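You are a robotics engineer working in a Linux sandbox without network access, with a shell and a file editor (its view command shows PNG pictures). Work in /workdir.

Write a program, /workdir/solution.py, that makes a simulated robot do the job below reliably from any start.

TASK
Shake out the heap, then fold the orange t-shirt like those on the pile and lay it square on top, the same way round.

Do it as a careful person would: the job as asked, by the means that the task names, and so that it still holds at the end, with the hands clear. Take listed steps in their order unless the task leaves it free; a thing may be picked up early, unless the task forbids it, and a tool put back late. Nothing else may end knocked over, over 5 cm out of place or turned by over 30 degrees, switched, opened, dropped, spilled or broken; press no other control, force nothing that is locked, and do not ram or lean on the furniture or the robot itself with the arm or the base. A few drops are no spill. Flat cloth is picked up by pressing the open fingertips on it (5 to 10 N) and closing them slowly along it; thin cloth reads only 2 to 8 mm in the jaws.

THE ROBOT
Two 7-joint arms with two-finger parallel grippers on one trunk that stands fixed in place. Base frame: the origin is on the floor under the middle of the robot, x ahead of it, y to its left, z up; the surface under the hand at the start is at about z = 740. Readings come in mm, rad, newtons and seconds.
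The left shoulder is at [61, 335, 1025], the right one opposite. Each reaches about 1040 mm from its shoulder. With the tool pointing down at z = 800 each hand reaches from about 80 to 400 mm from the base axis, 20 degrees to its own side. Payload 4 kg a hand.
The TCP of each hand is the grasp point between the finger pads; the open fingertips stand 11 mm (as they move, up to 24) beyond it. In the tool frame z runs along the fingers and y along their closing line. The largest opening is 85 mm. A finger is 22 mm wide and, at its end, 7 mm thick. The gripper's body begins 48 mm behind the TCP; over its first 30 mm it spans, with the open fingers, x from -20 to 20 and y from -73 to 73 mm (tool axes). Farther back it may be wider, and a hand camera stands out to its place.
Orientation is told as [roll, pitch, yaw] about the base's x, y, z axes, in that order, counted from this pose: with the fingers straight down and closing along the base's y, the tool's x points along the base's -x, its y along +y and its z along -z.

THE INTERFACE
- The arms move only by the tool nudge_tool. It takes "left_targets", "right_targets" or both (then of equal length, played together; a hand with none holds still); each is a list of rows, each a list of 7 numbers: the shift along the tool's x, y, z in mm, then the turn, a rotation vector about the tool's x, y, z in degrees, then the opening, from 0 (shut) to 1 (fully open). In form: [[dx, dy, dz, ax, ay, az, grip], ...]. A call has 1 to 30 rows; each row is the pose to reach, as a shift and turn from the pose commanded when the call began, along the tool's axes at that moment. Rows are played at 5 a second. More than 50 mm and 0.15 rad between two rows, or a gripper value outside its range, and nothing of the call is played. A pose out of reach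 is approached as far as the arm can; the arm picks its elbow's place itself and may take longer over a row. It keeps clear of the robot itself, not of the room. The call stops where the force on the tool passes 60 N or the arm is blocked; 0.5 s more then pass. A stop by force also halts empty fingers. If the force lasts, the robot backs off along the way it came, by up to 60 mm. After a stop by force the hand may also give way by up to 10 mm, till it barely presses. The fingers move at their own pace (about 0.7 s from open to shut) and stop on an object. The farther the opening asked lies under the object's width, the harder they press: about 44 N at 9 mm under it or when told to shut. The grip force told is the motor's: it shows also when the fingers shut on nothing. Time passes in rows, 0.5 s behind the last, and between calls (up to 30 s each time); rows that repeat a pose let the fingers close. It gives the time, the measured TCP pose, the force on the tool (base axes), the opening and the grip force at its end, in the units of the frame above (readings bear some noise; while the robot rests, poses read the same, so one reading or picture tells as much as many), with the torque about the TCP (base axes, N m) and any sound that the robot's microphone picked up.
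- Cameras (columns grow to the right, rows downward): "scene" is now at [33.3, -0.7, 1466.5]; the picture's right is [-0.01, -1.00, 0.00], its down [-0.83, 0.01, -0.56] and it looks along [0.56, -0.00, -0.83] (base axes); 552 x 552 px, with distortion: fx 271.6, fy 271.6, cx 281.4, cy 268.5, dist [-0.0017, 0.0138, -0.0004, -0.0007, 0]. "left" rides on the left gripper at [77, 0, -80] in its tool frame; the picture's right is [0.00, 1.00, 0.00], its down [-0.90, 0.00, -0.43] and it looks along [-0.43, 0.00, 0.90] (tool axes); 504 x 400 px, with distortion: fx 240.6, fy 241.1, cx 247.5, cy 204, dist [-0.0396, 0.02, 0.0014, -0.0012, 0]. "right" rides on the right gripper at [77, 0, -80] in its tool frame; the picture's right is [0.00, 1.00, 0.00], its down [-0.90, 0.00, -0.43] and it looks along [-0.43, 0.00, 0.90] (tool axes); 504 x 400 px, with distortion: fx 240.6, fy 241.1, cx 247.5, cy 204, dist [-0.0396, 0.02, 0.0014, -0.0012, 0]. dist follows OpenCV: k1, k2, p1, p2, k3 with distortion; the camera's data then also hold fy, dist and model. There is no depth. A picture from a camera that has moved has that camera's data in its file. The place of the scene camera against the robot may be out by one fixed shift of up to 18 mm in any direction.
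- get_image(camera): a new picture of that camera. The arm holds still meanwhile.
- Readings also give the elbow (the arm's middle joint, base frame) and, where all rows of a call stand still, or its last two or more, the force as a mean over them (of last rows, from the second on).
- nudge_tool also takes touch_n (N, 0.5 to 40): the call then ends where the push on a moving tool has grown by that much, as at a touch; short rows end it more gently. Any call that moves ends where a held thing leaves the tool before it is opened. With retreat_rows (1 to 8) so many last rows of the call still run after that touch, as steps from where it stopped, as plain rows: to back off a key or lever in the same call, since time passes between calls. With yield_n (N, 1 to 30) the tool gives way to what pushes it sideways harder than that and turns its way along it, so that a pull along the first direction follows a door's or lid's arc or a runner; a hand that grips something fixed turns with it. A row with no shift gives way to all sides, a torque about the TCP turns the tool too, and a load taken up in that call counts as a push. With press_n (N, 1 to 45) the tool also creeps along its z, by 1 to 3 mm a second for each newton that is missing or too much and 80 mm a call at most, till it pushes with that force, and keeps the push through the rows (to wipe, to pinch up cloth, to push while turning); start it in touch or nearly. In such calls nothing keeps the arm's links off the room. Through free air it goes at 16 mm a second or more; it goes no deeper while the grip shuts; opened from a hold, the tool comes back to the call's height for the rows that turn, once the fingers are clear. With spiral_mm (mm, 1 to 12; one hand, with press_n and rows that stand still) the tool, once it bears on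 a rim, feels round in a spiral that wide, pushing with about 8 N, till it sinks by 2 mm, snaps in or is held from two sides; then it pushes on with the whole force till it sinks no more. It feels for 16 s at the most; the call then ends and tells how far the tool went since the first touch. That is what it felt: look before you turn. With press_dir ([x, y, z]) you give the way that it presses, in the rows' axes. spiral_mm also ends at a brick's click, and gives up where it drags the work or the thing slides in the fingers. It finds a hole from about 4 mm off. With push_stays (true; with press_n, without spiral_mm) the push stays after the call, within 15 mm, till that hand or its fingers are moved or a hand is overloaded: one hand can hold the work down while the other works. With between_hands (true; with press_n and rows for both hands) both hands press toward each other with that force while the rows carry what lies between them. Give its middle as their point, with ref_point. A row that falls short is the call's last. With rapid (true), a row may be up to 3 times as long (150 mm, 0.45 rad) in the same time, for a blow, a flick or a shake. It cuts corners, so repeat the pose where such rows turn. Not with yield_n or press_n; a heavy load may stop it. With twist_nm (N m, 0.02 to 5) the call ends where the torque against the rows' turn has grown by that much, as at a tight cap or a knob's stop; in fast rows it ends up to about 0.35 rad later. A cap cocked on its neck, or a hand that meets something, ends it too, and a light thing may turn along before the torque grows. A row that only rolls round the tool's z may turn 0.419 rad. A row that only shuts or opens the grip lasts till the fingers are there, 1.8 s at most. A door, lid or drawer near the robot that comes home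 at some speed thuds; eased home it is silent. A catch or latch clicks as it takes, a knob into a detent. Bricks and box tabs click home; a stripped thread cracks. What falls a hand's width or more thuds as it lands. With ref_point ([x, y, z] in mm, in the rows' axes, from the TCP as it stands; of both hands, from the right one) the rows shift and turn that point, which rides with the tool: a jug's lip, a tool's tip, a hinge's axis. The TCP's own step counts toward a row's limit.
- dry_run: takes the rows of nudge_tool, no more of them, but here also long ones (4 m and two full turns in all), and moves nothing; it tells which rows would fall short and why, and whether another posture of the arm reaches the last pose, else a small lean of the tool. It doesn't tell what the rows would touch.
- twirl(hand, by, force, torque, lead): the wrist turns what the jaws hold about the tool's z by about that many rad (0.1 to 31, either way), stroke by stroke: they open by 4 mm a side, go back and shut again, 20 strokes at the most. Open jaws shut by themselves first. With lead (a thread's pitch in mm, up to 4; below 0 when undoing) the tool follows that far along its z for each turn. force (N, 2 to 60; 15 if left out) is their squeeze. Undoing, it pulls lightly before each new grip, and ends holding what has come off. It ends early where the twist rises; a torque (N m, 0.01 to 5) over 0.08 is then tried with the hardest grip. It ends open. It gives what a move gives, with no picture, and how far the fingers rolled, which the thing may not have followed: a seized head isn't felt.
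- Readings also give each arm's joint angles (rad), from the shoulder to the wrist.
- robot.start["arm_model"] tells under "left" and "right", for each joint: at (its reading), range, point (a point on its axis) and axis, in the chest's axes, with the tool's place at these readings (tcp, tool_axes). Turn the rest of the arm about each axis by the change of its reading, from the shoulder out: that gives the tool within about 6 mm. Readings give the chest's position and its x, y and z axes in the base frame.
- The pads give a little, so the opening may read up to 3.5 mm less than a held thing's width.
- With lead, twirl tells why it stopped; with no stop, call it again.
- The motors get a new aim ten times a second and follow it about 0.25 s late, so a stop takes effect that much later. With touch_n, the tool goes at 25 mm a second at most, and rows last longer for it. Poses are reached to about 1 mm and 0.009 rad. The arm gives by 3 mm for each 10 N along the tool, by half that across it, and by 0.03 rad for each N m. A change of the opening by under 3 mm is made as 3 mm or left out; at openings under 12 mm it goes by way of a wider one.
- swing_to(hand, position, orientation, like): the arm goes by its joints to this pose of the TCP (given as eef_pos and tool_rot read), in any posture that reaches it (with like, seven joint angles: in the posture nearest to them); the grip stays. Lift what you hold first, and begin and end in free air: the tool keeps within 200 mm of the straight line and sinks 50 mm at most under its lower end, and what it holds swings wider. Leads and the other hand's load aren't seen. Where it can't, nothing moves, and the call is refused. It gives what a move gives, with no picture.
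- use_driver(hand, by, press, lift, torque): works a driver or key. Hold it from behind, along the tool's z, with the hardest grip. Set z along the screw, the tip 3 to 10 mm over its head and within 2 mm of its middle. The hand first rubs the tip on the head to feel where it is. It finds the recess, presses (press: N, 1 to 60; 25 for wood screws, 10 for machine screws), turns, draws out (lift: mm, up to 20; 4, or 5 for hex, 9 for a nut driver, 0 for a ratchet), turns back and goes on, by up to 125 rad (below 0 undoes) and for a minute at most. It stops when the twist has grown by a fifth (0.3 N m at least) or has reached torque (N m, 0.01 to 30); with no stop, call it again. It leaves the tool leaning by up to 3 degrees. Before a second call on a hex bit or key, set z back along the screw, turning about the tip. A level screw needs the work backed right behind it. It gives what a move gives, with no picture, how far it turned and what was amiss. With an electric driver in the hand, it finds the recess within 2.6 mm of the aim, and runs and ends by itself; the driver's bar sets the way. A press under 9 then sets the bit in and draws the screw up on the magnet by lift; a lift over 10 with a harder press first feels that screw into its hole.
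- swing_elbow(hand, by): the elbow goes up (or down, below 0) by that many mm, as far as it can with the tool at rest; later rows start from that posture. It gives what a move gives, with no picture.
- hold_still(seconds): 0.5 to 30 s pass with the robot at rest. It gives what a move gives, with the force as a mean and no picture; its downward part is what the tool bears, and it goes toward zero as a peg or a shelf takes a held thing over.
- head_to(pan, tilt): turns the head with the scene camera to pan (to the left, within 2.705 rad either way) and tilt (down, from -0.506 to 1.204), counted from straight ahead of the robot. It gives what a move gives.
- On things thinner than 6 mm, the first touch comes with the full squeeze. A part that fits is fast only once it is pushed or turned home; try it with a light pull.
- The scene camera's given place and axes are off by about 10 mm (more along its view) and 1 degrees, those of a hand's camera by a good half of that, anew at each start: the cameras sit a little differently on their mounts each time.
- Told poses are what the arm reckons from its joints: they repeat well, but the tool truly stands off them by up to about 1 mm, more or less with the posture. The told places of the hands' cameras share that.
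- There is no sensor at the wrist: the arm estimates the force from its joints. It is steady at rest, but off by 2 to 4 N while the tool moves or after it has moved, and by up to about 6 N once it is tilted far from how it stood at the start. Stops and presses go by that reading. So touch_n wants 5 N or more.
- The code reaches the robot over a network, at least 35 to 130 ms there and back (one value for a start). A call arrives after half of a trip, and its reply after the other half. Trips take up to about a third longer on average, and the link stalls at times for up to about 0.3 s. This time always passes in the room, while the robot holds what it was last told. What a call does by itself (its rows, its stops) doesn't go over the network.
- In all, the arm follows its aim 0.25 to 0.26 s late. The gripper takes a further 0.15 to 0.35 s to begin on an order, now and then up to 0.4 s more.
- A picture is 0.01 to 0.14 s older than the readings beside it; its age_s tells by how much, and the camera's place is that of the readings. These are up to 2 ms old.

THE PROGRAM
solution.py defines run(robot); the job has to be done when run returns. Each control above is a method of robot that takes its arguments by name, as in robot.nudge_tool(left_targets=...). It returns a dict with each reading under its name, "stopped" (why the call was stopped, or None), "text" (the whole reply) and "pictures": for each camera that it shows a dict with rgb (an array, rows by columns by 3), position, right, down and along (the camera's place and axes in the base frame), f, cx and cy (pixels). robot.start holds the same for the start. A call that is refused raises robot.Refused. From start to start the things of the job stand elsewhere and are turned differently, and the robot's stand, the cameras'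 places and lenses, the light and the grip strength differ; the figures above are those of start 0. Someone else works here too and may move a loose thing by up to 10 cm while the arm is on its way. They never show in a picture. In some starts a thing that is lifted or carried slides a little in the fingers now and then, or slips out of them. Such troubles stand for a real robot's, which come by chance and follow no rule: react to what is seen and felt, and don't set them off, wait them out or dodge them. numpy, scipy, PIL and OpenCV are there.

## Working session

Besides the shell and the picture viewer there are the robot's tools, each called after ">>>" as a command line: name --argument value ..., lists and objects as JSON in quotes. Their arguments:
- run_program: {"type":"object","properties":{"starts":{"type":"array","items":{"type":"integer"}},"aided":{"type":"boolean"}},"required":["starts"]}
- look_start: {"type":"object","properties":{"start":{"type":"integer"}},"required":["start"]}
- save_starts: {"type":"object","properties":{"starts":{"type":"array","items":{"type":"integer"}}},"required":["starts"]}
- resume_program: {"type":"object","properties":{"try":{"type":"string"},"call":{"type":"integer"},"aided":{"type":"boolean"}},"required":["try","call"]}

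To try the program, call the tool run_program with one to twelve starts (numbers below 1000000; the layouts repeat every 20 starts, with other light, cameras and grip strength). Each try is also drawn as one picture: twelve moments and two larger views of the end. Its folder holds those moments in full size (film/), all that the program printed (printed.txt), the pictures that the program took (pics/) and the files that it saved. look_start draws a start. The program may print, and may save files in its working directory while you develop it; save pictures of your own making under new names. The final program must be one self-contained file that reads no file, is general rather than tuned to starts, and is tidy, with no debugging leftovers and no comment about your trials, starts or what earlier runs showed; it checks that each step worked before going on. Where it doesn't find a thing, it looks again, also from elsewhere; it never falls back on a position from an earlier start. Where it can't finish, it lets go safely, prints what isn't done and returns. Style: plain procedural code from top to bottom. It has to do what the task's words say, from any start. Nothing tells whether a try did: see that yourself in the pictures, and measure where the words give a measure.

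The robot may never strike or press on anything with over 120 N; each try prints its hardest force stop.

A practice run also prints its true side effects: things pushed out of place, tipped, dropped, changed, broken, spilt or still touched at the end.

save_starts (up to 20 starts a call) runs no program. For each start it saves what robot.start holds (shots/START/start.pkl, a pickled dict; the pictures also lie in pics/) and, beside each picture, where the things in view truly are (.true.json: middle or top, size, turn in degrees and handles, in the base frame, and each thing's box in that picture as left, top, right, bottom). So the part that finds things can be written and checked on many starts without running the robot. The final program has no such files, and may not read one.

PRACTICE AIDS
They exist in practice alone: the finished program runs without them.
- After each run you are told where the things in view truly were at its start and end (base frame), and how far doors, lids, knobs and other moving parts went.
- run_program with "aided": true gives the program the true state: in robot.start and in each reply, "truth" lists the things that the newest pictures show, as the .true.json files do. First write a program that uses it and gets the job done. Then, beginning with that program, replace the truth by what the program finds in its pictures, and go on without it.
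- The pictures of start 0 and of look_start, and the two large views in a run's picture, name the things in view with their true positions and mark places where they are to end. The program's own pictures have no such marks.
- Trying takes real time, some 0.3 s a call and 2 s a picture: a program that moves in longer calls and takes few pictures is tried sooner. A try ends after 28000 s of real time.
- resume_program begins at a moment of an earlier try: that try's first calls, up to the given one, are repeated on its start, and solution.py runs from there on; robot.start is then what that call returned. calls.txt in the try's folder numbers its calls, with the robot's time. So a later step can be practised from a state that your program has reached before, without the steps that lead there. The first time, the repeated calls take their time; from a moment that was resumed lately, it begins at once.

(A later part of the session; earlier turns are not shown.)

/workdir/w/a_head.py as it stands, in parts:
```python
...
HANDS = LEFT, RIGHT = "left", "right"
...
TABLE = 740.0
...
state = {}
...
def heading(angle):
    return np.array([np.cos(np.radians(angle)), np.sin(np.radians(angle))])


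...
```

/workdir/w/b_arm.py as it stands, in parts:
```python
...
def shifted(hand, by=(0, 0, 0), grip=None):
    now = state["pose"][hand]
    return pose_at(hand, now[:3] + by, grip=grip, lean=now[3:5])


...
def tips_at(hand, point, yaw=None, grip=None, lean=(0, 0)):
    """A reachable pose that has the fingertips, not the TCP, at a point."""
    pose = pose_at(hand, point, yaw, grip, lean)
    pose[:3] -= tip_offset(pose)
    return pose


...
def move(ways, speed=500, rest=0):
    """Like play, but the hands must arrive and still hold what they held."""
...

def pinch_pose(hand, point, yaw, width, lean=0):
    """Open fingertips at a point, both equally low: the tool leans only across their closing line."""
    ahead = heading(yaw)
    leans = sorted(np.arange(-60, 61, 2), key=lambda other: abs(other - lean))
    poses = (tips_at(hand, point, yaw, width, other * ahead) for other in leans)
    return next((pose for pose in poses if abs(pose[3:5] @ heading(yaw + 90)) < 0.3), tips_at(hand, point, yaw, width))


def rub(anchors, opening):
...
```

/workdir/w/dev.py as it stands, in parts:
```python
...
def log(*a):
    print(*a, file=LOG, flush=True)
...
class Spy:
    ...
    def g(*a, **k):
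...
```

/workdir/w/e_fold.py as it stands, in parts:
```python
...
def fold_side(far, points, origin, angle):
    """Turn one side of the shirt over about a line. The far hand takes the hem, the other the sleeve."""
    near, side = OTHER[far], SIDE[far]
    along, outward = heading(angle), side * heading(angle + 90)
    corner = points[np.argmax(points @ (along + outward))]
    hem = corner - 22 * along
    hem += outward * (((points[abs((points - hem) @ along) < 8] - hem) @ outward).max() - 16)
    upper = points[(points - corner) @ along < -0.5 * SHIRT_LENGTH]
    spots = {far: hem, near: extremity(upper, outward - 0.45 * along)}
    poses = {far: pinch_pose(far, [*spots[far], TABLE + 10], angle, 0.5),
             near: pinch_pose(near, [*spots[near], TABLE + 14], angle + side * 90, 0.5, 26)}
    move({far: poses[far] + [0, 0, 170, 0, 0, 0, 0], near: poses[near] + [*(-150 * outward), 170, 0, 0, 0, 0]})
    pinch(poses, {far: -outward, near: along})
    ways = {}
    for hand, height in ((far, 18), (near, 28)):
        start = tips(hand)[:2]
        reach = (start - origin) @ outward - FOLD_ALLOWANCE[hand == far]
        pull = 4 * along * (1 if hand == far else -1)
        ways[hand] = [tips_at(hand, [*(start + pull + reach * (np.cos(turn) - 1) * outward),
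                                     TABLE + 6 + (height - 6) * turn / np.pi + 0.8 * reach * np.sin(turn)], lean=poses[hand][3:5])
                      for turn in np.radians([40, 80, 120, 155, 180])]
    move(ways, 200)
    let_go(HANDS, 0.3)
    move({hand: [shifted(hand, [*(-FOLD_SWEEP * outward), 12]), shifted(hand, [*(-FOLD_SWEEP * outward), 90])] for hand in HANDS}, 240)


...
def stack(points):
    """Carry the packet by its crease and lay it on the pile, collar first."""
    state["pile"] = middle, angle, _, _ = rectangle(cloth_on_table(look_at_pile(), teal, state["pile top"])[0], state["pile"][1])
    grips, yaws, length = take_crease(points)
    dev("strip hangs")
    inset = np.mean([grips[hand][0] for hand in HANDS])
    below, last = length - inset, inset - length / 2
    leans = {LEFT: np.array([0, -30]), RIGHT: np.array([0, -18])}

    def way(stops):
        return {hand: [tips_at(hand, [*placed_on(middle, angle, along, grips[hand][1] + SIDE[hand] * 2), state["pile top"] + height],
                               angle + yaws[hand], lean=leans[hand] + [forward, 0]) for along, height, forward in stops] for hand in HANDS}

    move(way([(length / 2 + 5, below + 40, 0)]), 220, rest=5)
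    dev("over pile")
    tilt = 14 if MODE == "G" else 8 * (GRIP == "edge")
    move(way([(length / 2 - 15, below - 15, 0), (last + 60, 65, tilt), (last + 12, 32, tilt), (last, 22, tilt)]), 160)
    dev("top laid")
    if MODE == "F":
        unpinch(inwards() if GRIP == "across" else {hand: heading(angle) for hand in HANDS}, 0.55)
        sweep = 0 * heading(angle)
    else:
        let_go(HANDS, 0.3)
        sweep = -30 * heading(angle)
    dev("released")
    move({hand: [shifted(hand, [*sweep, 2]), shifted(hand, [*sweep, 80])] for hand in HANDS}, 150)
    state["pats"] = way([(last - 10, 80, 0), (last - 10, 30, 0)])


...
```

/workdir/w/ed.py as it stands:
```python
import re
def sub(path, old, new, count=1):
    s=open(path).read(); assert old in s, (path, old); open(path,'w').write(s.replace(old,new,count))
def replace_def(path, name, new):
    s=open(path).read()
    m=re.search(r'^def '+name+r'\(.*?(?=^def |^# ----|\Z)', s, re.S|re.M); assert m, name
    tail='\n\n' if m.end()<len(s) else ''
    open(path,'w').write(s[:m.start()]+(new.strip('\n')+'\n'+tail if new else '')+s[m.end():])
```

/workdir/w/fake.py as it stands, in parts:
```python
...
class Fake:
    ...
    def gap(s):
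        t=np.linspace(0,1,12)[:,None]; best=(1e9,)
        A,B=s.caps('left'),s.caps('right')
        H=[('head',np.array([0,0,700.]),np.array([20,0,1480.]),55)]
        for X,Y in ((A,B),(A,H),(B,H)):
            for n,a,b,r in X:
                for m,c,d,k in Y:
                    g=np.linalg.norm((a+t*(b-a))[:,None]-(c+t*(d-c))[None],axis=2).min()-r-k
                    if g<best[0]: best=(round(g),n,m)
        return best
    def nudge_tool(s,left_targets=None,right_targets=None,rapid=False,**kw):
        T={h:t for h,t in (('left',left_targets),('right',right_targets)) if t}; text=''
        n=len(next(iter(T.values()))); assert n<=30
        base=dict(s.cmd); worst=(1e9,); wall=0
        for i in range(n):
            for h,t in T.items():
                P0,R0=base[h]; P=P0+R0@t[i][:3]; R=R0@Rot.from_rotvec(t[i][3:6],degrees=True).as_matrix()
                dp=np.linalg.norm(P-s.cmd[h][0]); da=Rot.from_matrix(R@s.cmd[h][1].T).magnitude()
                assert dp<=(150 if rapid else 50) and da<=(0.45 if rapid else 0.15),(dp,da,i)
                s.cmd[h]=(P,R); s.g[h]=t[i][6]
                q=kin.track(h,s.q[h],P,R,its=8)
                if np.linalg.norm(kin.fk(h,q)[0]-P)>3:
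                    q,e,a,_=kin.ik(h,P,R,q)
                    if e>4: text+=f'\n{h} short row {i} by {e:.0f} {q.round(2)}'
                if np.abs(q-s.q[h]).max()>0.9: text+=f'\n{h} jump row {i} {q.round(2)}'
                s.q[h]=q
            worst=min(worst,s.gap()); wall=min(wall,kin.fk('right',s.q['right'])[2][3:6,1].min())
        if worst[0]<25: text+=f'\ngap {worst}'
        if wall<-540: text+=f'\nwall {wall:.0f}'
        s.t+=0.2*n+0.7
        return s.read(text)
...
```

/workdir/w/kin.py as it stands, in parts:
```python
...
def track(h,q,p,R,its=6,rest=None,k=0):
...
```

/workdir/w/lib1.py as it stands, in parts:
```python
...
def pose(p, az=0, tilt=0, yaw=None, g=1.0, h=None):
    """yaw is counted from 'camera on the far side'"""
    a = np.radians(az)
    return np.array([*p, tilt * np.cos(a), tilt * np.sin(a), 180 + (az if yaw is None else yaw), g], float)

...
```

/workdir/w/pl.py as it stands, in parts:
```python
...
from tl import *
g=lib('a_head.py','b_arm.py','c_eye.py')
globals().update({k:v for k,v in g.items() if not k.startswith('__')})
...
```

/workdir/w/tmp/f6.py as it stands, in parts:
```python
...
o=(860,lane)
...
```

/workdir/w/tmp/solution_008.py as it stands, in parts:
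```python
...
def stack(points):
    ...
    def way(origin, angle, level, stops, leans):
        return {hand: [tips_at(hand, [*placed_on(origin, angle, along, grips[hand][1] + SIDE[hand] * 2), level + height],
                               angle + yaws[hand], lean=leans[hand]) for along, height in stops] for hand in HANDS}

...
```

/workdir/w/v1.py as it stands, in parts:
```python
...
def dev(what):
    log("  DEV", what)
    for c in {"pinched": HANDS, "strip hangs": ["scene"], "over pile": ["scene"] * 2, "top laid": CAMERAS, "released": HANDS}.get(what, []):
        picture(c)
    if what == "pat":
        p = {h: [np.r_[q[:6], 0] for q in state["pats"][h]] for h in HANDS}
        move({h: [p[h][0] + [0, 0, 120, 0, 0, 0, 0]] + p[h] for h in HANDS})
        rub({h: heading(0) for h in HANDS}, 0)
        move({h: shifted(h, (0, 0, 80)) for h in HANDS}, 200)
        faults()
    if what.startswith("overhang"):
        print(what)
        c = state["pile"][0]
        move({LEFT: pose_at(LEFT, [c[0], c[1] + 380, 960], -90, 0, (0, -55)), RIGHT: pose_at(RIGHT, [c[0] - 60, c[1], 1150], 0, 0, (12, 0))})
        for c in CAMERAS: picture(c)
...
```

```bash
cd /workdir/runs; for k in 0 2 3 5 8 11 19; do grep -B3 "DEV hem laid" 008_start$k/log.txt | grep -v shot | grep -E "^#|!!" | tail -2 | sed -E 's/F\[[^]]*\] o[0-9.]+ g[0-9]+//g' | cut -c1-200; done; cat /workdir/w/kin.py; grep -h "take_hem" 008_start0/log.txt | sed -E 's/F\[[^]]*\] o[0-9.]+ g[0-9]+//g' | cut -c1-200
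```

```text
#114 [240.2|2591] stack |l [270, -324, 1078, 1, -29, -81]  |r [300, -539, 1077, 0, -18, 99]  rows 19 J[1.0,0.6,-0.3] [0.1,-0.1,0.5]
#159 [356.5|4002] stack |l [247, -377, 1087, 0, -30, -99]  |r [220, -562, 1084, 0, -18, 81]  rows 19 J[1.2,0.7,-0.1] [0.1,-0.3,0.6]
#113 [247.5|2873] stack |l [288, -385, 1123, 1, -32, 9]  |r [318, -561, 1123, 1, -18, 9]  rows 18 J[1.2,0.7,0.1] [-0.2,-0.1,0.3]
#113 [240.0|2887] stack |l [241, -418, 1116, 1, -32, 1]  |r [242, -594, 1117, 0, -18, 1]  rows 19 J[1.3,0.8,-0.1] [-0.3,-0.2,0.4]
#127 [284.5|3081] stack |l [325, -351, 1097, 0, -29, -93]  |r [310, -556, 1096, 0, -18, 86]  rows 18 J[1.0,0.8,-0.4] [0.0,-0.1,0.4]
#112 [246.6|2934] stack |l [252, -446, 1105, 2, -38, 6]  |r [273, -633, 1106, 0, -18, 6]  rows 19 J[1.1,0.8,-0.4] [0.0,-0.1,0.8]
#115 [244.6|2666] stack |l [269, -406, 1118, 1, -33, 20]  |r [323, -566, 1120, 0, -18, 19]  rows 19 J[1.1,0.8,-0.4] [0.2,-0.1,0.6]
import numpy as np, pickle
from scipy.spatial.transform import Rotation as Rot
from scipy.optimize import least_squares
D=pickle.load(open('/workdir/shots/0/start.pkl','rb'))
AM=D['arm_model']; CH=np.array([0,0,1024.8])
R0=np.diag([-1.,1,-1])
def fk(h,q):
    m=AM[h]; R=np.eye(3); t=np.zeros(3); pts=[]
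    for i in range(7):
        p=np.array(m['point'][i]); a=np.array(m['axis'][i]); a/=np.linalg.norm(a)
        pts.append(R@p+t+CH)
        Ri=Rot.from_rotvec(a*(q[i]-m['at'][i])).as_matrix()
        t=t+R@(p-Ri@p); R=R@Ri
    return R@np.array(m['tcp'])+t+CH, R@np.array(m['tool_axes']).T, np.array(pts)
def ik(h,p,R,q0=None,w=0.002):
    m=AM[h]; lo,hi=np.array(m['range']).T
    q0=np.array(m['at']) if q0 is None else np.clip(q0,lo+1e-3,hi-1e-3)
    def f(q):
        P,RR,_=fk(h,q)
        return np.r_[(P-p)/300,Rot.from_matrix(RR@R.T).as_rotvec(),w*(q-q0)]
    s=least_squares(f,q0,bounds=(lo,hi))
    P,RR,pts=fk(h,s.x)
    return s.x,np.linalg.norm(P-p),np.linalg.norm(Rot.from_matrix(RR@R.T).as_rotvec()),pts
def rpy(r,p,y): return Rot.from_euler('xyz',[r,p,y],degrees=True).as_matrix()@R0
def fkj(h,q):
    m=AM[h]; R=np.eye(3); t=np.zeros(3); pts=[];axs=[]
    for i in range(7):
        p=np.array(m['point'][i]); a=np.array(m['axis'][i]); a/=np.linalg.norm(a)
        pts.append(R@p+t+CH); axs.append(R@a)
        th=q[i]-m['at'][i]; K=np.array([[0,-a[2],a[1]],[a[2],0,-a[0]],[-a[1],a[0],0]])
        Ri=np.eye(3)+np.sin(th)*K+(1-np.cos(th))*K@K
        t=t+R@(p-Ri@p); R=R@Ri
    P=R@np.array(m['tcp'])+t+CH; pts=np.array(pts); axs=np.array(axs)
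    return P,R@np.array(m['tool_axes']).T,pts,np.vstack([np.cross(axs,P-pts).T/1000,axs.T])
def track(h,q,p,R,its=6,rest=None,k=0):
    q=np.array(q,float); lo,hi=np.array(AM[h]['range']).T
    for _ in range(its):
        P,RR,pts,J=fkj(h,q)
        e=np.r_[(p-P)/1000,Rot.from_matrix(R@RR.T).as_rotvec()]
        Ji=J.T@np.linalg.inv(J@J.T+1e-5*np.eye(6))
        dq=Ji@e
        if rest is not None: dq+=(np.eye(7)-Ji@J)@(k*(rest-q))
        q=np.clip(q+dq,lo,hi)
    return q
  > take_hem((4, ([740. 272.], [ 774. -198.])))
#50 [112.7|1149] pinch<take_hem |l [720, 258, 772, 0, 0, 5]  |r [752, -186, 772, 1, 0, 3]  rows 9 J[-0.0,1.2,-0.4] [0.2,1.2,-0.1]
#51 [120.3|1241] pinch<take_hem |l [720, 257, 766, 0, 0, 5]  |r [754, -184, 766, 1, 0, 3]  rows 7 J[-0.0,1.2,-0.4] [0.2,1.3,-0.1]
  > take_hem((-90, ([ 730. -132.], [ 268. -126.])))
#65 [151.3|1573] pinch<take_hem |l [712, -112, 776, 0, -30, -91]  |r [288, -107, 771, 0, 0, -91]  rows 13 J[0.3,1.4,-0.4] [1.1,0.6,0.4]
#66 [155.3|1642] pinch<take_hem |l [711, -116, 770, 0, -31, -91]  |r [290, -104, 768, 1, 0, -91]  rows 7 J[0.3,1.4,-0.4] [1.1,0.6,0.4]
```

```bash
cd /workdir/w; python3 - <<'E'
from ed import *
replace_def('b_arm.py','pinch_pose','''
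def pinch_pose(hand, point, yaw, width, lean=0):
    """Open fingertips at a point, both equally low: the tool leans only across their closing line."""
    choices = sorted(((other, turn) for other in range(-60, 61, 2) for turn in range(-30, 31, 10)),
                     key=lambda choice: abs(choice[0] - lean) + 0.6 * abs(choice[1]))
    poses = (tips_at(hand, point, yaw + turn, width, other * heading(yaw + turn)) for other, turn in choices)
    return next((pose for pose in poses if abs(pose[3:5] @ heading(pose[5] + 90)) < 0.3), tips_at(hand, point, yaw, width))
''')
sub('e_fold.py','''    leans = {LEFT: np.array([0, -30]), RIGHT: np.array([0, -18])}
''','''    leans = {LEFT: (0, -30), RIGHT: (0, -np.clip((-460 - middle[1]) / 4, 0, 20))}
''')
sub('e_fold.py','lean=leans[hand] + [forward, 0]) for along, height, forward in stops]','lean=leans[hand]) for along, height in stops]')
sub('e_fold.py','''below + 40, 0)]''','''below + 40)]''')
sub('e_fold.py','''    tilt = 14 if MODE == "G" else 8 * (GRIP == "edge")
    move(way([(length / 2 - 15, below - 15, 0), (last + 60, 65, tilt), (last + 12, 32, tilt), (last, 22, tilt)]), 160)
''','''    move(way([(length / 2 - 15, below - 15), (last + 60, 65), (last + 12, 32), (last, 22)]), 160)
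''')
sub('e_fold.py','''shifted(hand, [*sweep, 80])] for hand in HANDS}, 150)
    state["pats"] = way([(last - 10, 80, 0), (last - 10, 30, 0)])''','''shifted(hand, [*sweep, 45]), shifted(hand, (70, 0, 110))] for hand in HANDS}, 150)
    state["pats"] = way([(last, 80), (last, 30)])''')
sub('v1.py','p[h][0] + [0, 0, 120, 0, 0, 0, 0]','p[h][0] + [90, 0, 120, 0, 0, 0, 0]')
sub('v1.py','move({h: shifted(h, (0, 0, 80)) for h in HANDS}, 200)','move({h: [shifted(h, (0, 0, 50)), shifted(h, (70, 0, 110))] for h in HANDS}, 200)')
sub('fake.py',"q=kin.track(h,s.q[h],P,R,its=8)","q=kin.track(h,s.q[h],P,R,its=3,rest=s.q[h]*[1,1,0,1,1,1,1],k=0.05); q=kin.track(h,q,P,R,its=6)")
sub('fake.py',"np.array([20,0,1480.]),55)","np.array([20,0,1480.]),40)")
open('tmp/dry.sh','w').write('''cd /workdir/w/tmp; grep -E "^($1) " piles.txt | while read k p; do echo "== $k"; python3 f6.py $k "$p" >/dev/null; grep -B1 -E "!!|EXC" log.txt | grep -v "^--" | sed -E 's/F\\[[^]]*\\] o[0-9.]+ g[0-9]+//g; s/\\] J \\[.*//; s/ rows.*//' | cut -c1-130 | paste - - | head -${2:-5}; done
''')
E
./mk a_head.py b_arm.py c_eye.py d_open.py e_fold.py keys.py v1.py dev.py; bash tmp/dry.sh "0|1|2|4|5|7|11|12|16|18|19" 4
```

```text
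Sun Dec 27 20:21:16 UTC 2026
== 0
#90 [158.9|3] pinch<fold_side |l [843, 282, 774, 14, 0, 0]  |r [310, 338, 778, 0, 26, 90] 	      !! ["gap (-17, 'upper', 'cam')"
#91 [161.6|3] pinch<fold_side |l [843, 261, 774, 14, 0, 0]  |r [332, 338, 778, 0, 26, 90] 	      !! ["gap (-21, 'upper', 'cam')"
#92 [164.7|4] fold_side |l [846, 186, 784, 18, -1, 0]  |r [328, 105, 795, 0, 26, 90] 	      !! ["gap (-38, 'upper', 'cam')"
#101 [181.8|4] pinch<fold_side |l [310, -204, 778, 0, -26, -90]  |r [834, -153, 774, 20, 2, 0] 	      !! ['right short row 0 by 6 [ 3.  -1.3  1.6  0.7  1.6  1.4 -0.7]', 'right short row 1 by 8 [ 3.  -1.3  1.6  0.7  1.6  1.4 -0
== 1
#90 [157.1|3] pinch<fold_side |l [843, 282, 774, 14, 0, 0]  |r [310, 338, 778, 0, 26, 90] 	      !! ["gap (-3, 'upper', 'cam')"
#91 [159.8|3] pinch<fold_side |l [843, 261, 774, 14, 0, 0]  |r [332, 338, 778, 0, 26, 90] 	      !! ["gap (-17, 'upper', 'cam')"
#92 [162.9|3] fold_side |l [846, 186, 784, 18, -1, 0]  |r [328, 106, 795, 0, 26, 90] 	      !! ["gap (-38, 'upper', 'cam')"
#101 [180.0|4] pinch<fold_side |l [310, -204, 778, 0, -26, -90]  |r [834, -153, 774, 20, 2, 0] 	      !! ['right short row 0 by 6 [ 3.  -1.3  1.6  0.7  1.6  1.4 -0.7]', 'right short row 1 by 8 [ 3.  -1.3  1.6  0.7  1.6  1.4 -0
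== 2
#90 [158.9|3] pinch<fold_side |l [843, 282, 774, 14, 0, 0]  |r [310, 338, 778, 0, 26, 90] 	      !! ["gap (-17, 'upper', 'cam')"
#91 [161.6|3] pinch<fold_side |l [843, 261, 774, 14, 0, 0]  |r [332, 338, 778, 0, 26, 90] 	      !! ["gap (-21, 'upper', 'cam')"
#92 [164.5|3] fold_side |l [846, 187, 784, 18, -1, 0]  |r [328, 107, 795, 0, 26, 90] 	      !! ["gap (-38, 'upper', 'cam')"
#101 [181.6|4] pinch<fold_side |l [310, -204, 778, 0, -26, -90]  |r [834, -153, 774, 20, 2, 0] 	      !! ['right short row 0 by 6 [ 3.  -1.3  1.6  0.7  1.6  1.4 -0.7]', 'right short row 1 by 8 [ 3.  -1.3  1.6  0.7  1.6  1.4 -0
== 4
#90 [158.9|3] pinch<fold_side |l [843, 282, 774, 14, 0, 0]  |r [310, 338, 778, 0, 26, 90] 	      !! ["gap (-17, 'upper', 'cam')"
#91 [161.6|3] pinch<fold_side |l [843, 261, 774, 14, 0, 0]  |r [332, 338, 778, 0, 26, 90] 	      !! ["gap (-21, 'upper', 'cam')"
#92 [164.7|4] fold_side |l [845, 186, 784, 18, -1, 0]  |r [328, 105, 795, 0, 26, 90] 	      !! ["gap (-38, 'upper', 'cam')"
#101 [181.8|4] pinch<fold_side |l [310, -204, 778, 0, -26, -90]  |r [834, -153, 774, 20, 2, 0] 	      !! ['right short row 0 by 6 [ 3.  -1.3  1.6  0.7  1.6  1.4 -0.7]', 'right short row 1 by 8 [ 3.  -1.3  1.6  0.7  1.6  1.4 -0
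== 5
#90 [157.1|3] pinch<fold_side |l [843, 282, 774, 14, 0, 0]  |r [310, 338, 778, 0, 26, 90] 	      !! ["gap (-3, 'upper', 'cam')"
#91 [159.8|3] pinch<fold_side |l [843, 261, 774, 14, 0, 0]  |r [332, 338, 778, 0, 26, 90] 	      !! ["gap (-17, 'upper', 'cam')"
#92 [162.9|4] fold_side |l [845, 185, 784, 18, -1, 0]  |r [328, 104, 795, 0, 26, 90] 	      !! ["gap (-38, 'upper', 'cam')"
#94 [165.1|4] fold_side |l [844, 171, 874, 22, -2, 0]  |r [328, 89, 885, 0, 26, 90] 	      !! ['left short row 0 by 4 [ 3.  -1.5  1.6  0.7  1.6  1.3 -0.6]'
== 7
#90 [158.9|3] pinch<fold_side |l [843, 282, 774, 14, 0, 0]  |r [310, 338, 778, 0, 26, 90] 	      !! ["gap (-17, 'upper', 'cam')"
#91 [161.6|3] pinch<fold_side |l [843, 261, 774, 14, 0, 0]  |r [332, 338, 778, 0, 26, 90] 	      !! ["gap (-21, 'upper', 'cam')"
#92 [164.7|4] fold_side |l [845, 185, 784, 18, -1, 0]  |r [328, 104, 795, 0, 26, 90] 	      !! ["gap (-38, 'upper', 'cam')"
#94 [166.9|4] fold_side |l [844, 171, 874, 22, -2, 0]  |r [328, 89, 885, 0, 26, 90] 	      !! ['left short row 0 by 4 [ 3.  -1.5  1.6  0.7  1.6  1.3 -0.6]'
== 11
#90 [158.9|3] pinch<fold_side |l [843, 282, 774, 14, 0, 0]  |r [310, 338, 778, 0, 26, 90] 	      !! ["gap (-17, 'upper', 'cam')"
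#91 [161.6|3] pinch<fold_side |l [843, 261, 774, 14, 0, 0]  |r [332, 338, 778, 0, 26, 90] 	      !! ["gap (-21, 'upper', 'cam')"
#92 [164.7|4] fold_side |l [845, 185, 784, 18, -1, 0]  |r [328, 104, 795, 0, 26, 90] 	      !! ["gap (-38, 'upper', 'cam')"
#94 [166.9|4] fold_side |l [844, 171, 874, 22, -2, 0]  |r [328, 89, 885, 0, 26, 90] 	      !! ['left short row 0 by 4 [ 3.  -1.5  1.6  0.7  1.6  1.3 -0.6]'
== 12
#90 [158.9|3] pinch<fold_side |l [843, 282, 774, 14, 0, 0]  |r [310, 338, 778, 0, 26, 90] 	      !! ["gap (-17, 'upper', 'cam')"
#91 [161.6|3] pinch<fold_side |l [843, 261, 774, 14, 0, 0]  |r [332, 338, 778, 0, 26, 90] 	      !! ["gap (-21, 'upper', 'cam')"
#92 [164.7|4] fold_side |l [846, 186, 784, 18, -1, 0]  |r [328, 105, 795, 0, 26, 90] 	      !! ["gap (-38, 'upper', 'cam')"
#101 [181.8|4] pinch<fold_side |l [310, -204, 778, 0, -26, -90]  |r [834, -153, 774, 20, 2, 0] 	      !! ['right short row 0 by 6 [ 3.  -1.3  1.6  0.7  1.6  1.4 -0.7]', 'right short row 1 by 8 [ 3.  -1.3  1.6  0.7  1.6  1.4 -0
== 16
#89 [156.8|3] fold_side |l [838, 294, 942, 14, 0, 0]  |r [310, 200, 948, 0, 26, 90] 	      !! ["gap (21, 'upper', 'cam')"
#90 [158.7|4] pinch<fold_side |l [842, 294, 774, 14, 0, 0]  |r [310, 350, 778, 0, 26, 90] 	      !! ["gap (5, 'upper', 'cam')"
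#91 [161.4|4] pinch<fold_side |l [842, 273, 774, 14, 0, 0]  |r [332, 350, 778, 0, 26, 90] 	      !! ["gap (-18, 'upper', 'cam')"
#92 [164.1|4] fold_side |l [847, 196, 785, 18, -1, 0]  |r [328, 116, 795, 0, 26, 90] 	      !! ["gap (-49, 'upper', 'cam')"
== 18
#90 [158.9|3] pinch<fold_side |l [843, 282, 774, 14, 0, 0]  |r [310, 338, 778, 0, 26, 90] 	      !! ["gap (-17, 'upper', 'cam')"
#91 [161.6|3] pinch<fold_side |l [843, 261, 774, 14, 0, 0]  |r [332, 338, 778, 0, 26, 90] 	      !! ["gap (-21, 'upper', 'cam')"
#92 [164.7|4] fold_side |l [846, 186, 784, 18, -1, 0]  |r [328, 105, 795, 0, 26, 90] 	      !! ["gap (-38, 'upper', 'cam')"
#101 [181.8|4] pinch<fold_side |l [310, -204, 778, 0, -26, -90]  |r [834, -153, 774, 20, 2, 0] 	      !! ['right short row 0 by 6 [ 3.  -1.3  1.6  0.7  1.6  1.4 -0.7]', 'right short row 1 by 8 [ 3.  -1.3  1.6  0.7  1.6  1.4 -0
== 19
#90 [158.9|3] pinch<fold_side |l [843, 282, 774, 14, 0, 0]  |r [310, 338, 778, 0, 26, 90] 	      !! ["gap (-17, 'upper', 'cam')"
#91 [161.6|3] pinch<fold_side |l [843, 261, 774, 14, 0, 0]  |r [332, 338, 778, 0, 26, 90] 	      !! ["gap (-21, 'upper', 'cam')"
#92 [164.7|4] fold_side |l [846, 186, 784, 18, -1, 0]  |r [328, 105, 795, 0, 26, 90] 	      !! ["gap (-38, 'upper', 'cam')"
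#101 [181.8|4] pinch<fold_side |l [310, -204, 778, 0, -26, -90]  |r [834, -153, 774, 20, 2, 0] 	      !! ['right short row 0 by 6 [ 3.  -1.3  1.6  0.7  1.6  1.4 -0.7]', 'right short row 1 by 8 [ 3.  -1.3  1.6  0.7  1.6  1.4 -0
```

```bash
cd /workdir/w; python3 - <<'E'
from ed import *
sub('fake.py',"q=kin.track(h,s.q[h],P,R,its=3,rest=s.q[h]*[1,1,0,1,1,1,1],k=0.05); q=kin.track(h,q,P,R,its=6)","q=kin.track(h,s.q[h],P,R,its=8)")
E
bash tmp/dry.sh "0|1|2|4|5|7|11|12|16|18|19" 3; grep -E "take_hem|lay_sideways|lay_away" tmp/log.txt | sed -E 's/F\[[^]]*\] o[0-9.]+ g[0-9]+//g' | cut -c1-170
```

```text
== 0
#94 [186.9|3] pinch<fold_side |l [843, 282, 774, 14, 0, 0]  |r [310, 338, 778, 0, 26, 90] 	      !! ["gap (-69, 'upper', 'wrist')"
#95 [189.6|3] pinch<fold_side |l [843, 261, 774, 14, 0, 0]  |r [332, 338, 778, 0, 26, 90] 	      !! ["gap (-56, 'upper', 'fore')"
#96 [192.7|3] fold_side |l [847, 185, 785, 18, -1, 0]  |r [328, 105, 795, 0, 26, 90] 	      !! ["gap (-58, 'upper', 'wrist')"
== 1
#94 [185.1|3] pinch<fold_side |l [843, 282, 774, 14, 0, 0]  |r [310, 338, 778, 0, 26, 90] 	      !! ["gap (-69, 'upper', 'wrist')"
#95 [187.8|3] pinch<fold_side |l [843, 261, 774, 14, 0, 0]  |r [332, 338, 778, 0, 26, 90] 	      !! ["gap (-56, 'upper', 'fore')"
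#96 [190.9|4] fold_side |l [847, 186, 785, 18, -1, 0]  |r [328, 106, 795, 0, 26, 90] 	      !! ["gap (-59, 'upper', 'wrist')"
== 2
#94 [186.9|3] pinch<fold_side |l [843, 282, 774, 14, 0, 0]  |r [310, 338, 778, 0, 26, 90] 	      !! ["gap (-69, 'upper', 'wrist')"
#95 [189.6|3] pinch<fold_side |l [843, 261, 774, 14, 0, 0]  |r [332, 338, 778, 0, 26, 90] 	      !! ["gap (-56, 'upper', 'fore')"
#96 [192.5|3] fold_side |l [847, 187, 785, 18, -1, 0]  |r [328, 106, 795, 0, 26, 90] 	      !! ["gap (-58, 'upper', 'wrist')"
== 4
#94 [186.9|3] pinch<fold_side |l [843, 282, 774, 14, 0, 0]  |r [310, 338, 778, 0, 26, 90] 	      !! ["gap (-69, 'upper', 'wrist')"
#95 [189.6|3] pinch<fold_side |l [843, 261, 774, 14, 0, 0]  |r [332, 338, 778, 0, 26, 90] 	      !! ["gap (-56, 'upper', 'fore')"
#96 [192.7|3] fold_side |l [847, 185, 785, 18, -1, 0]  |r [328, 104, 795, 0, 26, 90] 	      !! ["gap (-58, 'upper', 'wrist')"
== 5
#94 [185.1|3] pinch<fold_side |l [843, 282, 774, 14, 0, 0]  |r [310, 338, 778, 0, 26, 90] 	      !! ["gap (-69, 'upper', 'wrist')"
#95 [187.8|3] pinch<fold_side |l [843, 261, 774, 14, 0, 0]  |r [332, 338, 778, 0, 26, 90] 	      !! ["gap (-56, 'upper', 'fore')"
#96 [190.9|3] fold_side |l [847, 184, 785, 18, -1, 0]  |r [328, 104, 795, 0, 26, 90] 	      !! ["gap (-59, 'upper', 'wrist')"
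== 7
#94 [186.9|3] pinch<fold_side |l [843, 282, 774, 14, 0, 0]  |r [310, 338, 778, 0, 26, 90] 	      !! ["gap (-69, 'upper', 'wrist')"
#95 [189.6|3] pinch<fold_side |l [843, 261, 774, 14, 0, 0]  |r [332, 338, 778, 0, 26, 90] 	      !! ["gap (-56, 'upper', 'fore')"
#96 [192.7|3] fold_side |l [847, 184, 785, 18, -1, 0]  |r [328, 104, 795, 0, 26, 90] 	      !! ["gap (-58, 'upper', 'wrist')"
== 11
#94 [186.9|3] pinch<fold_side |l [843, 282, 774, 14, 0, 0]  |r [310, 338, 778, 0, 26, 90] 	      !! ["gap (-69, 'upper', 'wrist')"
#95 [189.6|3] pinch<fold_side |l [843, 261, 774, 14, 0, 0]  |r [332, 338, 778, 0, 26, 90] 	      !! ["gap (-56, 'upper', 'fore')"
#96 [192.7|3] fold_side |l [847, 184, 785, 18, -1, 0]  |r [328, 104, 795, 0, 26, 90] 	      !! ["gap (-58, 'upper', 'wrist')"
== 12
#94 [186.9|3] pinch<fold_side |l [843, 282, 774, 14, 0, 0]  |r [310, 338, 778, 0, 26, 90] 	      !! ["gap (-69, 'upper', 'wrist')"
#95 [189.6|3] pinch<fold_side |l [843, 261, 774, 14, 0, 0]  |r [332, 338, 778, 0, 26, 90] 	      !! ["gap (-56, 'upper', 'fore')"
#96 [192.7|3] fold_side |l [847, 185, 785, 18, -1, 0]  |r [328, 105, 795, 0, 26, 90] 	      !! ["gap (-58, 'upper', 'wrist')"
== 16
#92 [177.8|3] fold_side |l [838, 294, 942, 14, 0, 0]  |r [310, 200, 948, 0, 26, 90] 	      !! ["gap (21, 'upper', 'cam')"
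#93 [179.7|3] pinch<fold_side |l [842, 294, 774, 14, 0, 0]  |r [310, 350, 778, 0, 26, 90] 	      !! ["gap (-12, 'upper', 'cam')"
#95 [185.1|3] fold_side |l [847, 196, 785, 18, -1, 0]  |r [328, 116, 795, 0, 26, 90] 	      !! ["gap (3, 'upper', 'cam')"
== 18
#94 [186.9|3] pinch<fold_side |l [843, 282, 774, 14, 0, 0]  |r [310, 338, 778, 0, 26, 90] 	      !! ["gap (-69, 'upper', 'wrist')"
#95 [189.6|3] pinch<fold_side |l [843, 261, 774, 14, 0, 0]  |r [332, 338, 778, 0, 26, 90] 	      !! ["gap (-56, 'upper', 'fore')"
#96 [192.7|3] fold_side |l [847, 185, 785, 18, -1, 0]  |r [328, 105, 795, 0, 26, 90] 	      !! ["gap (-58, 'upper', 'wrist')"
== 19
#94 [186.9|3] pinch<fold_side |l [843, 282, 774, 14, 0, 0]  |r [310, 338, 778, 0, 26, 90] 	      !! ["gap (-69, 'upper', 'wrist')"
#95 [189.6|3] pinch<fold_side |l [843, 261, 774, 14, 0, 0]  |r [332, 338, 778, 0, 26, 90] 	      !! ["gap (-56, 'upper', 'fore')"
#96 [192.7|3] fold_side |l [847, 185, 785, 18, -1, 0]  |r [328, 105, 795, 0, 26, 90] 	      !! ["gap (-58, 'upper', 'wrist')"
  > take_hem((8, ([700. 298.], [ 760. -162.])))
#63 [122.9|2] pinch<take_hem |l [683, 275, 772, 0, 0, 7]  |r [738, -145, 772, 0, 0, 7]  rows 8 J[0.1,1.0,0.0] [0.3,1.2,0.0]
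#64 [125.6|2] pinch<take_hem |l [686, 254, 772, 0, 0, 7]  |r [735, -124, 772, 0, 0, 7]  rows 10 J[0.1,1.0,0.0] [0.3,1.3,0.0]
#70 [138.2|2] lay_sideways |l [227, -124, 1327, 6, -17, 90]  |r [868, -120, 1316, 63, 16, 90]  rows 13 J[1.1,0.4,-0.3] [0.2,0.6,-0.1]
#71 [141.1|2] lay_sideways |l [310, 208, 854, 0, 0, 90]  |r [757, 209, 856, 30, 23, 90]  rows 11 J[0.4,0.3,-0.0] [0.6,1.2,-0.0]
#72 [142.0|2] let_go<lay_sideways |l [310, 208, 854, 0, 0, 90]  |r [757, 209, 856, 30, 23, 90]  rows 1 J[0.4,0.3,-0.0] [0.6,1.2,-0.0]
  > take_hem((-90, ([ 800. -122.], [ 330. -122.])))
#77 [148.2|2] pinch<take_hem |l [779, -99, 774, 12, -32, -70]  |r [350, -102, 772, 0, 0, -90]  rows 12 J[0.3,1.4,-0.4] [0.9,0.6,0.3]
#78 [150.9|2] pinch<take_hem |l [759, -106, 774, 12, -32, -70]  |r [371, -102, 772, 0, 0, -90]  rows 10 J[0.3,1.3,-0.4] [0.9,0.6,0.4]
#84 [163.9|3] lay_away |l [220, 283, 1417, 34, -12, 0]  |r [227, -152, 1417, 20, 24, 0]  rows 11 J[0.4,-0.5,0.0] [1.4,-0.3,0.2]
#85 [169.2|3] lay_away |l [862, 279, 779, 19, -1, 0]  |r [861, -144, 779, 22, 5, 0]  rows 23 J[0.1,1.3,0.3] [0.4,1.3,0.7]
#86 [171.9|3] unpinch<lay_away |l [862, 298, 779, 19, -1, 0]  |r [861, -164, 779, 22, 5, 0]  rows 10 J[0.1,1.2,0.3] [0.4,1.3,0.7]
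#87 [173.2|3] lay_away |l [822, 248, 889, 19, -1, 0]  |r [821, -114, 889, 22, 5, 0]  rows 3 J[0.2,1.0,0.3] [0.5,1.1,0.7]
```

```bash
cd /workdir/w; python3 - <<'E'
from ed import *
sub('e_fold.py',"[*spots[far], TABLE + 10], angle, 0.5)","[*spots[far], TABLE + 10], angle, 0.5, 28)")
sub('tmp/dry.sh',"| head","| grep -v fold_side | head")
E
./mk a_head.py b_arm.py c_eye.py d_open.py e_fold.py keys.py v1.py dev.py; bash tmp/dry.sh "0|1|2|3|4|5|7|11|12|18" 3;  grep -A1 -E "fold_side " tmp/log.txt | sed -E 's/F\[[^]]*\] o[0-9.]+ g[0-9]+//g' | cut -c1-170 | head -8
```

```text
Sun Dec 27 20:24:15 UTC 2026
== 0
== 1
#133 [248.4|5] stack |l [606, -394, 1179, 23, -62, -8]  |r [579, -597, 1185, 4, -8, -8] 	      !! ['wall -556'
#136 [252.7|5] stack |l [263, -356, 824, 0, -30, -8]  |r [235, -549, 825, 0, -5, -8] 	      !! ['wall -565'
#150 [264.0|5]  |l [263, -356, 837, 0, -30, -8]  |r [235, -549, 833, 0, -5, -8] 	      !! ["gap (23, 'upper', 'head')"
== 2
#133 [250.6|5] stack |l [609, -412, 1157, 25, -65, -99]  |r [586, -638, 1162, 2, -12, 81] 	      !! ['wall -573'
#136 [254.7|5] stack |l [299, -376, 827, 0, -30, -99]  |r [267, -588, 825, 0, -11, 81] 	      !! ['wall -577'
== 3
#135 [245.5|4] stack |l [316, -377, 824, 0, -30, 10]  |r [350, -572, 824, 0, 0, 10] 	      !! ['wall -572'
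#139 [248.2|5] unpinch<stack |l [312, -354, 824, 0, -30, 10]  |r [354, -595, 824, 0, 0, 10] 	      !! ['wall -595'
#142 [250.3|5] stack |l [382, -354, 934, 0, -30, 10]  |r [424, -595, 934, 0, 0, 10] 	      !! ['wall -595'
== 4
#136 [254.9|5] stack |l [341, -446, 827, 0, -30, -87]  |r [351, -660, 827, 0, -20, 93] 	      !! ['wall -555'
#140 [255.8|5] let_go<stack |l [341, -446, 827, 0, -30, -87]  |r [351, -660, 827, 0, -20, 93] 	      !! ['wall -555'
#143 [258.1|5] stack |l [411, -446, 937, 3, -36, -87]  |r [421, -660, 937, 0, -20, 93] 	      !! ['wall -556'
== 5
#133 [248.8|5] stack |l [602, -391, 1143, 21, -58, -89]  |r [614, -617, 1146, 2, -14, 91] 	      !! ['wall -542'
#136 [252.7|5] stack |l [304, -408, 827, 0, -30, -89]  |r [308, -623, 826, 0, -13, 91] 	      !! ['wall -552'
#140 [253.6|5] let_go<stack |l [304, -408, 827, 0, -30, -89]  |r [308, -623, 826, 0, -13, 91] 	      !! ['wall -552'
== 7
#136 [254.9|5] stack |l [368, -386, 827, 0, -30, -96]  |r [346, -600, 825, 0, -12, 84] 	      !! ['wall -557'
== 11
#136 [254.7|5] stack |l [301, -437, 827, 0, -30, -84]  |r [323, -651, 826, 0, -17, 96] 	      !! ['wall -560'
#140 [255.6|5] let_go<stack |l [301, -437, 827, 0, -30, -84]  |r [323, -651, 826, 0, -17, 96] 	      !! ['wall -560'
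#143 [257.9|5] stack |l [371, -437, 937, 1, -32, -84]  |r [393, -651, 936, 0, -17, 96] 	      !! ['wall -563'
== 12
== 18
#133 [250.4|4] stack |l [684, -405, 1151, 38, -74, -106]  |r [638, -624, 1162, 12, -9, 74] 	      !! ['wall -575'
#136 [254.5|5] stack |l [387, -331, 827, 0, -30, -106]  |r [332, -536, 825, 0, -3, 74] 	      !! ['wall -592'
#93 [185.0|3] fold_side |l [838, 282, 944, 28, 0, 0]  |r [310, 188, 948, 0, 26, 90]  rows 10 J[0.2,0.9,0.4] [0.7,0.5,-0.4]
  > pinch({left: [837.6 282.  774.2  28.    0.    0.    0.5], right: [310.4 338.4 778.2   0.   26.   90.    0.5]}, {left: [-0. -1.], right: [1. 0.]})
#94 [186.7|3] pinch<fold_side |l [838, 282, 774, 28, 0, 0]  |r [310, 338, 778, 0, 26, 90]  rows 5 J[0.2,1.1,0.3] [1.0,1.0,-0.3]
      !! ["gap (-9, 'upper', 'fore')"] J [0.19, 1.09, 0.27, 1.08, -0.38, 0.52, 0.16] [0.98, 1.01, -0.3, 1.29, 0.1, 0.46, 0.4]
#95 [189.4|3] pinch<fold_side |l [838, 261, 774, 28, 0, 0]  |r [332, 338, 778, 0, 26, 90]  rows 10 J[0.2,1.1,0.3] [0.9,1.0,-0.3]
      !! ["gap (19, 'upper', 'fore')"] J [0.23, 1.1, 0.29, 1.07, -0.37, 0.53, 0.12] [0.94, 1.03, -0.31, 1.24, 0.1, 0.49, 0.43]
#96 [191.9|3] fold_side |l [842, 184, 785, 28, 0, 0]  |r [328, 105, 795, 0, 26, 90]  rows 9 J[0.4,1.1,0.4] [0.5,0.7,-0.5]
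      !! ["gap (1, 'upper', 'fore')"] J [0.37, 1.13, 0.37, 0.97, -0.36, 0.61, -0.04] [0.51, 0.74, -0.48, 2.0, 0.09, 0.12, 0.67]
```

```bash
cd /workdir/w; ./mk a_head.py b_arm.py c_eye.py d_open.py e_fold.py keys.py v1.py dev.py; grep -c EXC tmp/log.txt; cat v1.py | tail -8
```

```text
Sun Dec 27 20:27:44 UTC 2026
0
        move({LEFT: pose_at(LEFT, [c[0], c[1] + 380, 960], -90, 0, (0, -55)), RIGHT: pose_at(RIGHT, [c[0] - 60, c[1], 1150], 0, 0, (12, 0))})
        for c in CAMERAS: picture(c)
def vary(robot):
    global GRIP, MODE, UNPINCH
    k = KEYS.get(tuple(np.round(robot.start["left_eef_pos"][:2]).astype(int)), 0)
    MODE, GRIP = {0: "G edge", 1: "G across", 2: "F edge", 3: "F across", 4: "G edge", 5: "G on", 6: "F on", 7: "F edge", 8: "G edge", 10: "G across", 11: "F across", 19: "G edge"}.get(k, "G edge").split()
    UNPINCH = k % 2 == 0
    print("variant", k, MODE, GRIP, UNPINCH); log("variant", k, MODE, GRIP, UNPINCH)
```

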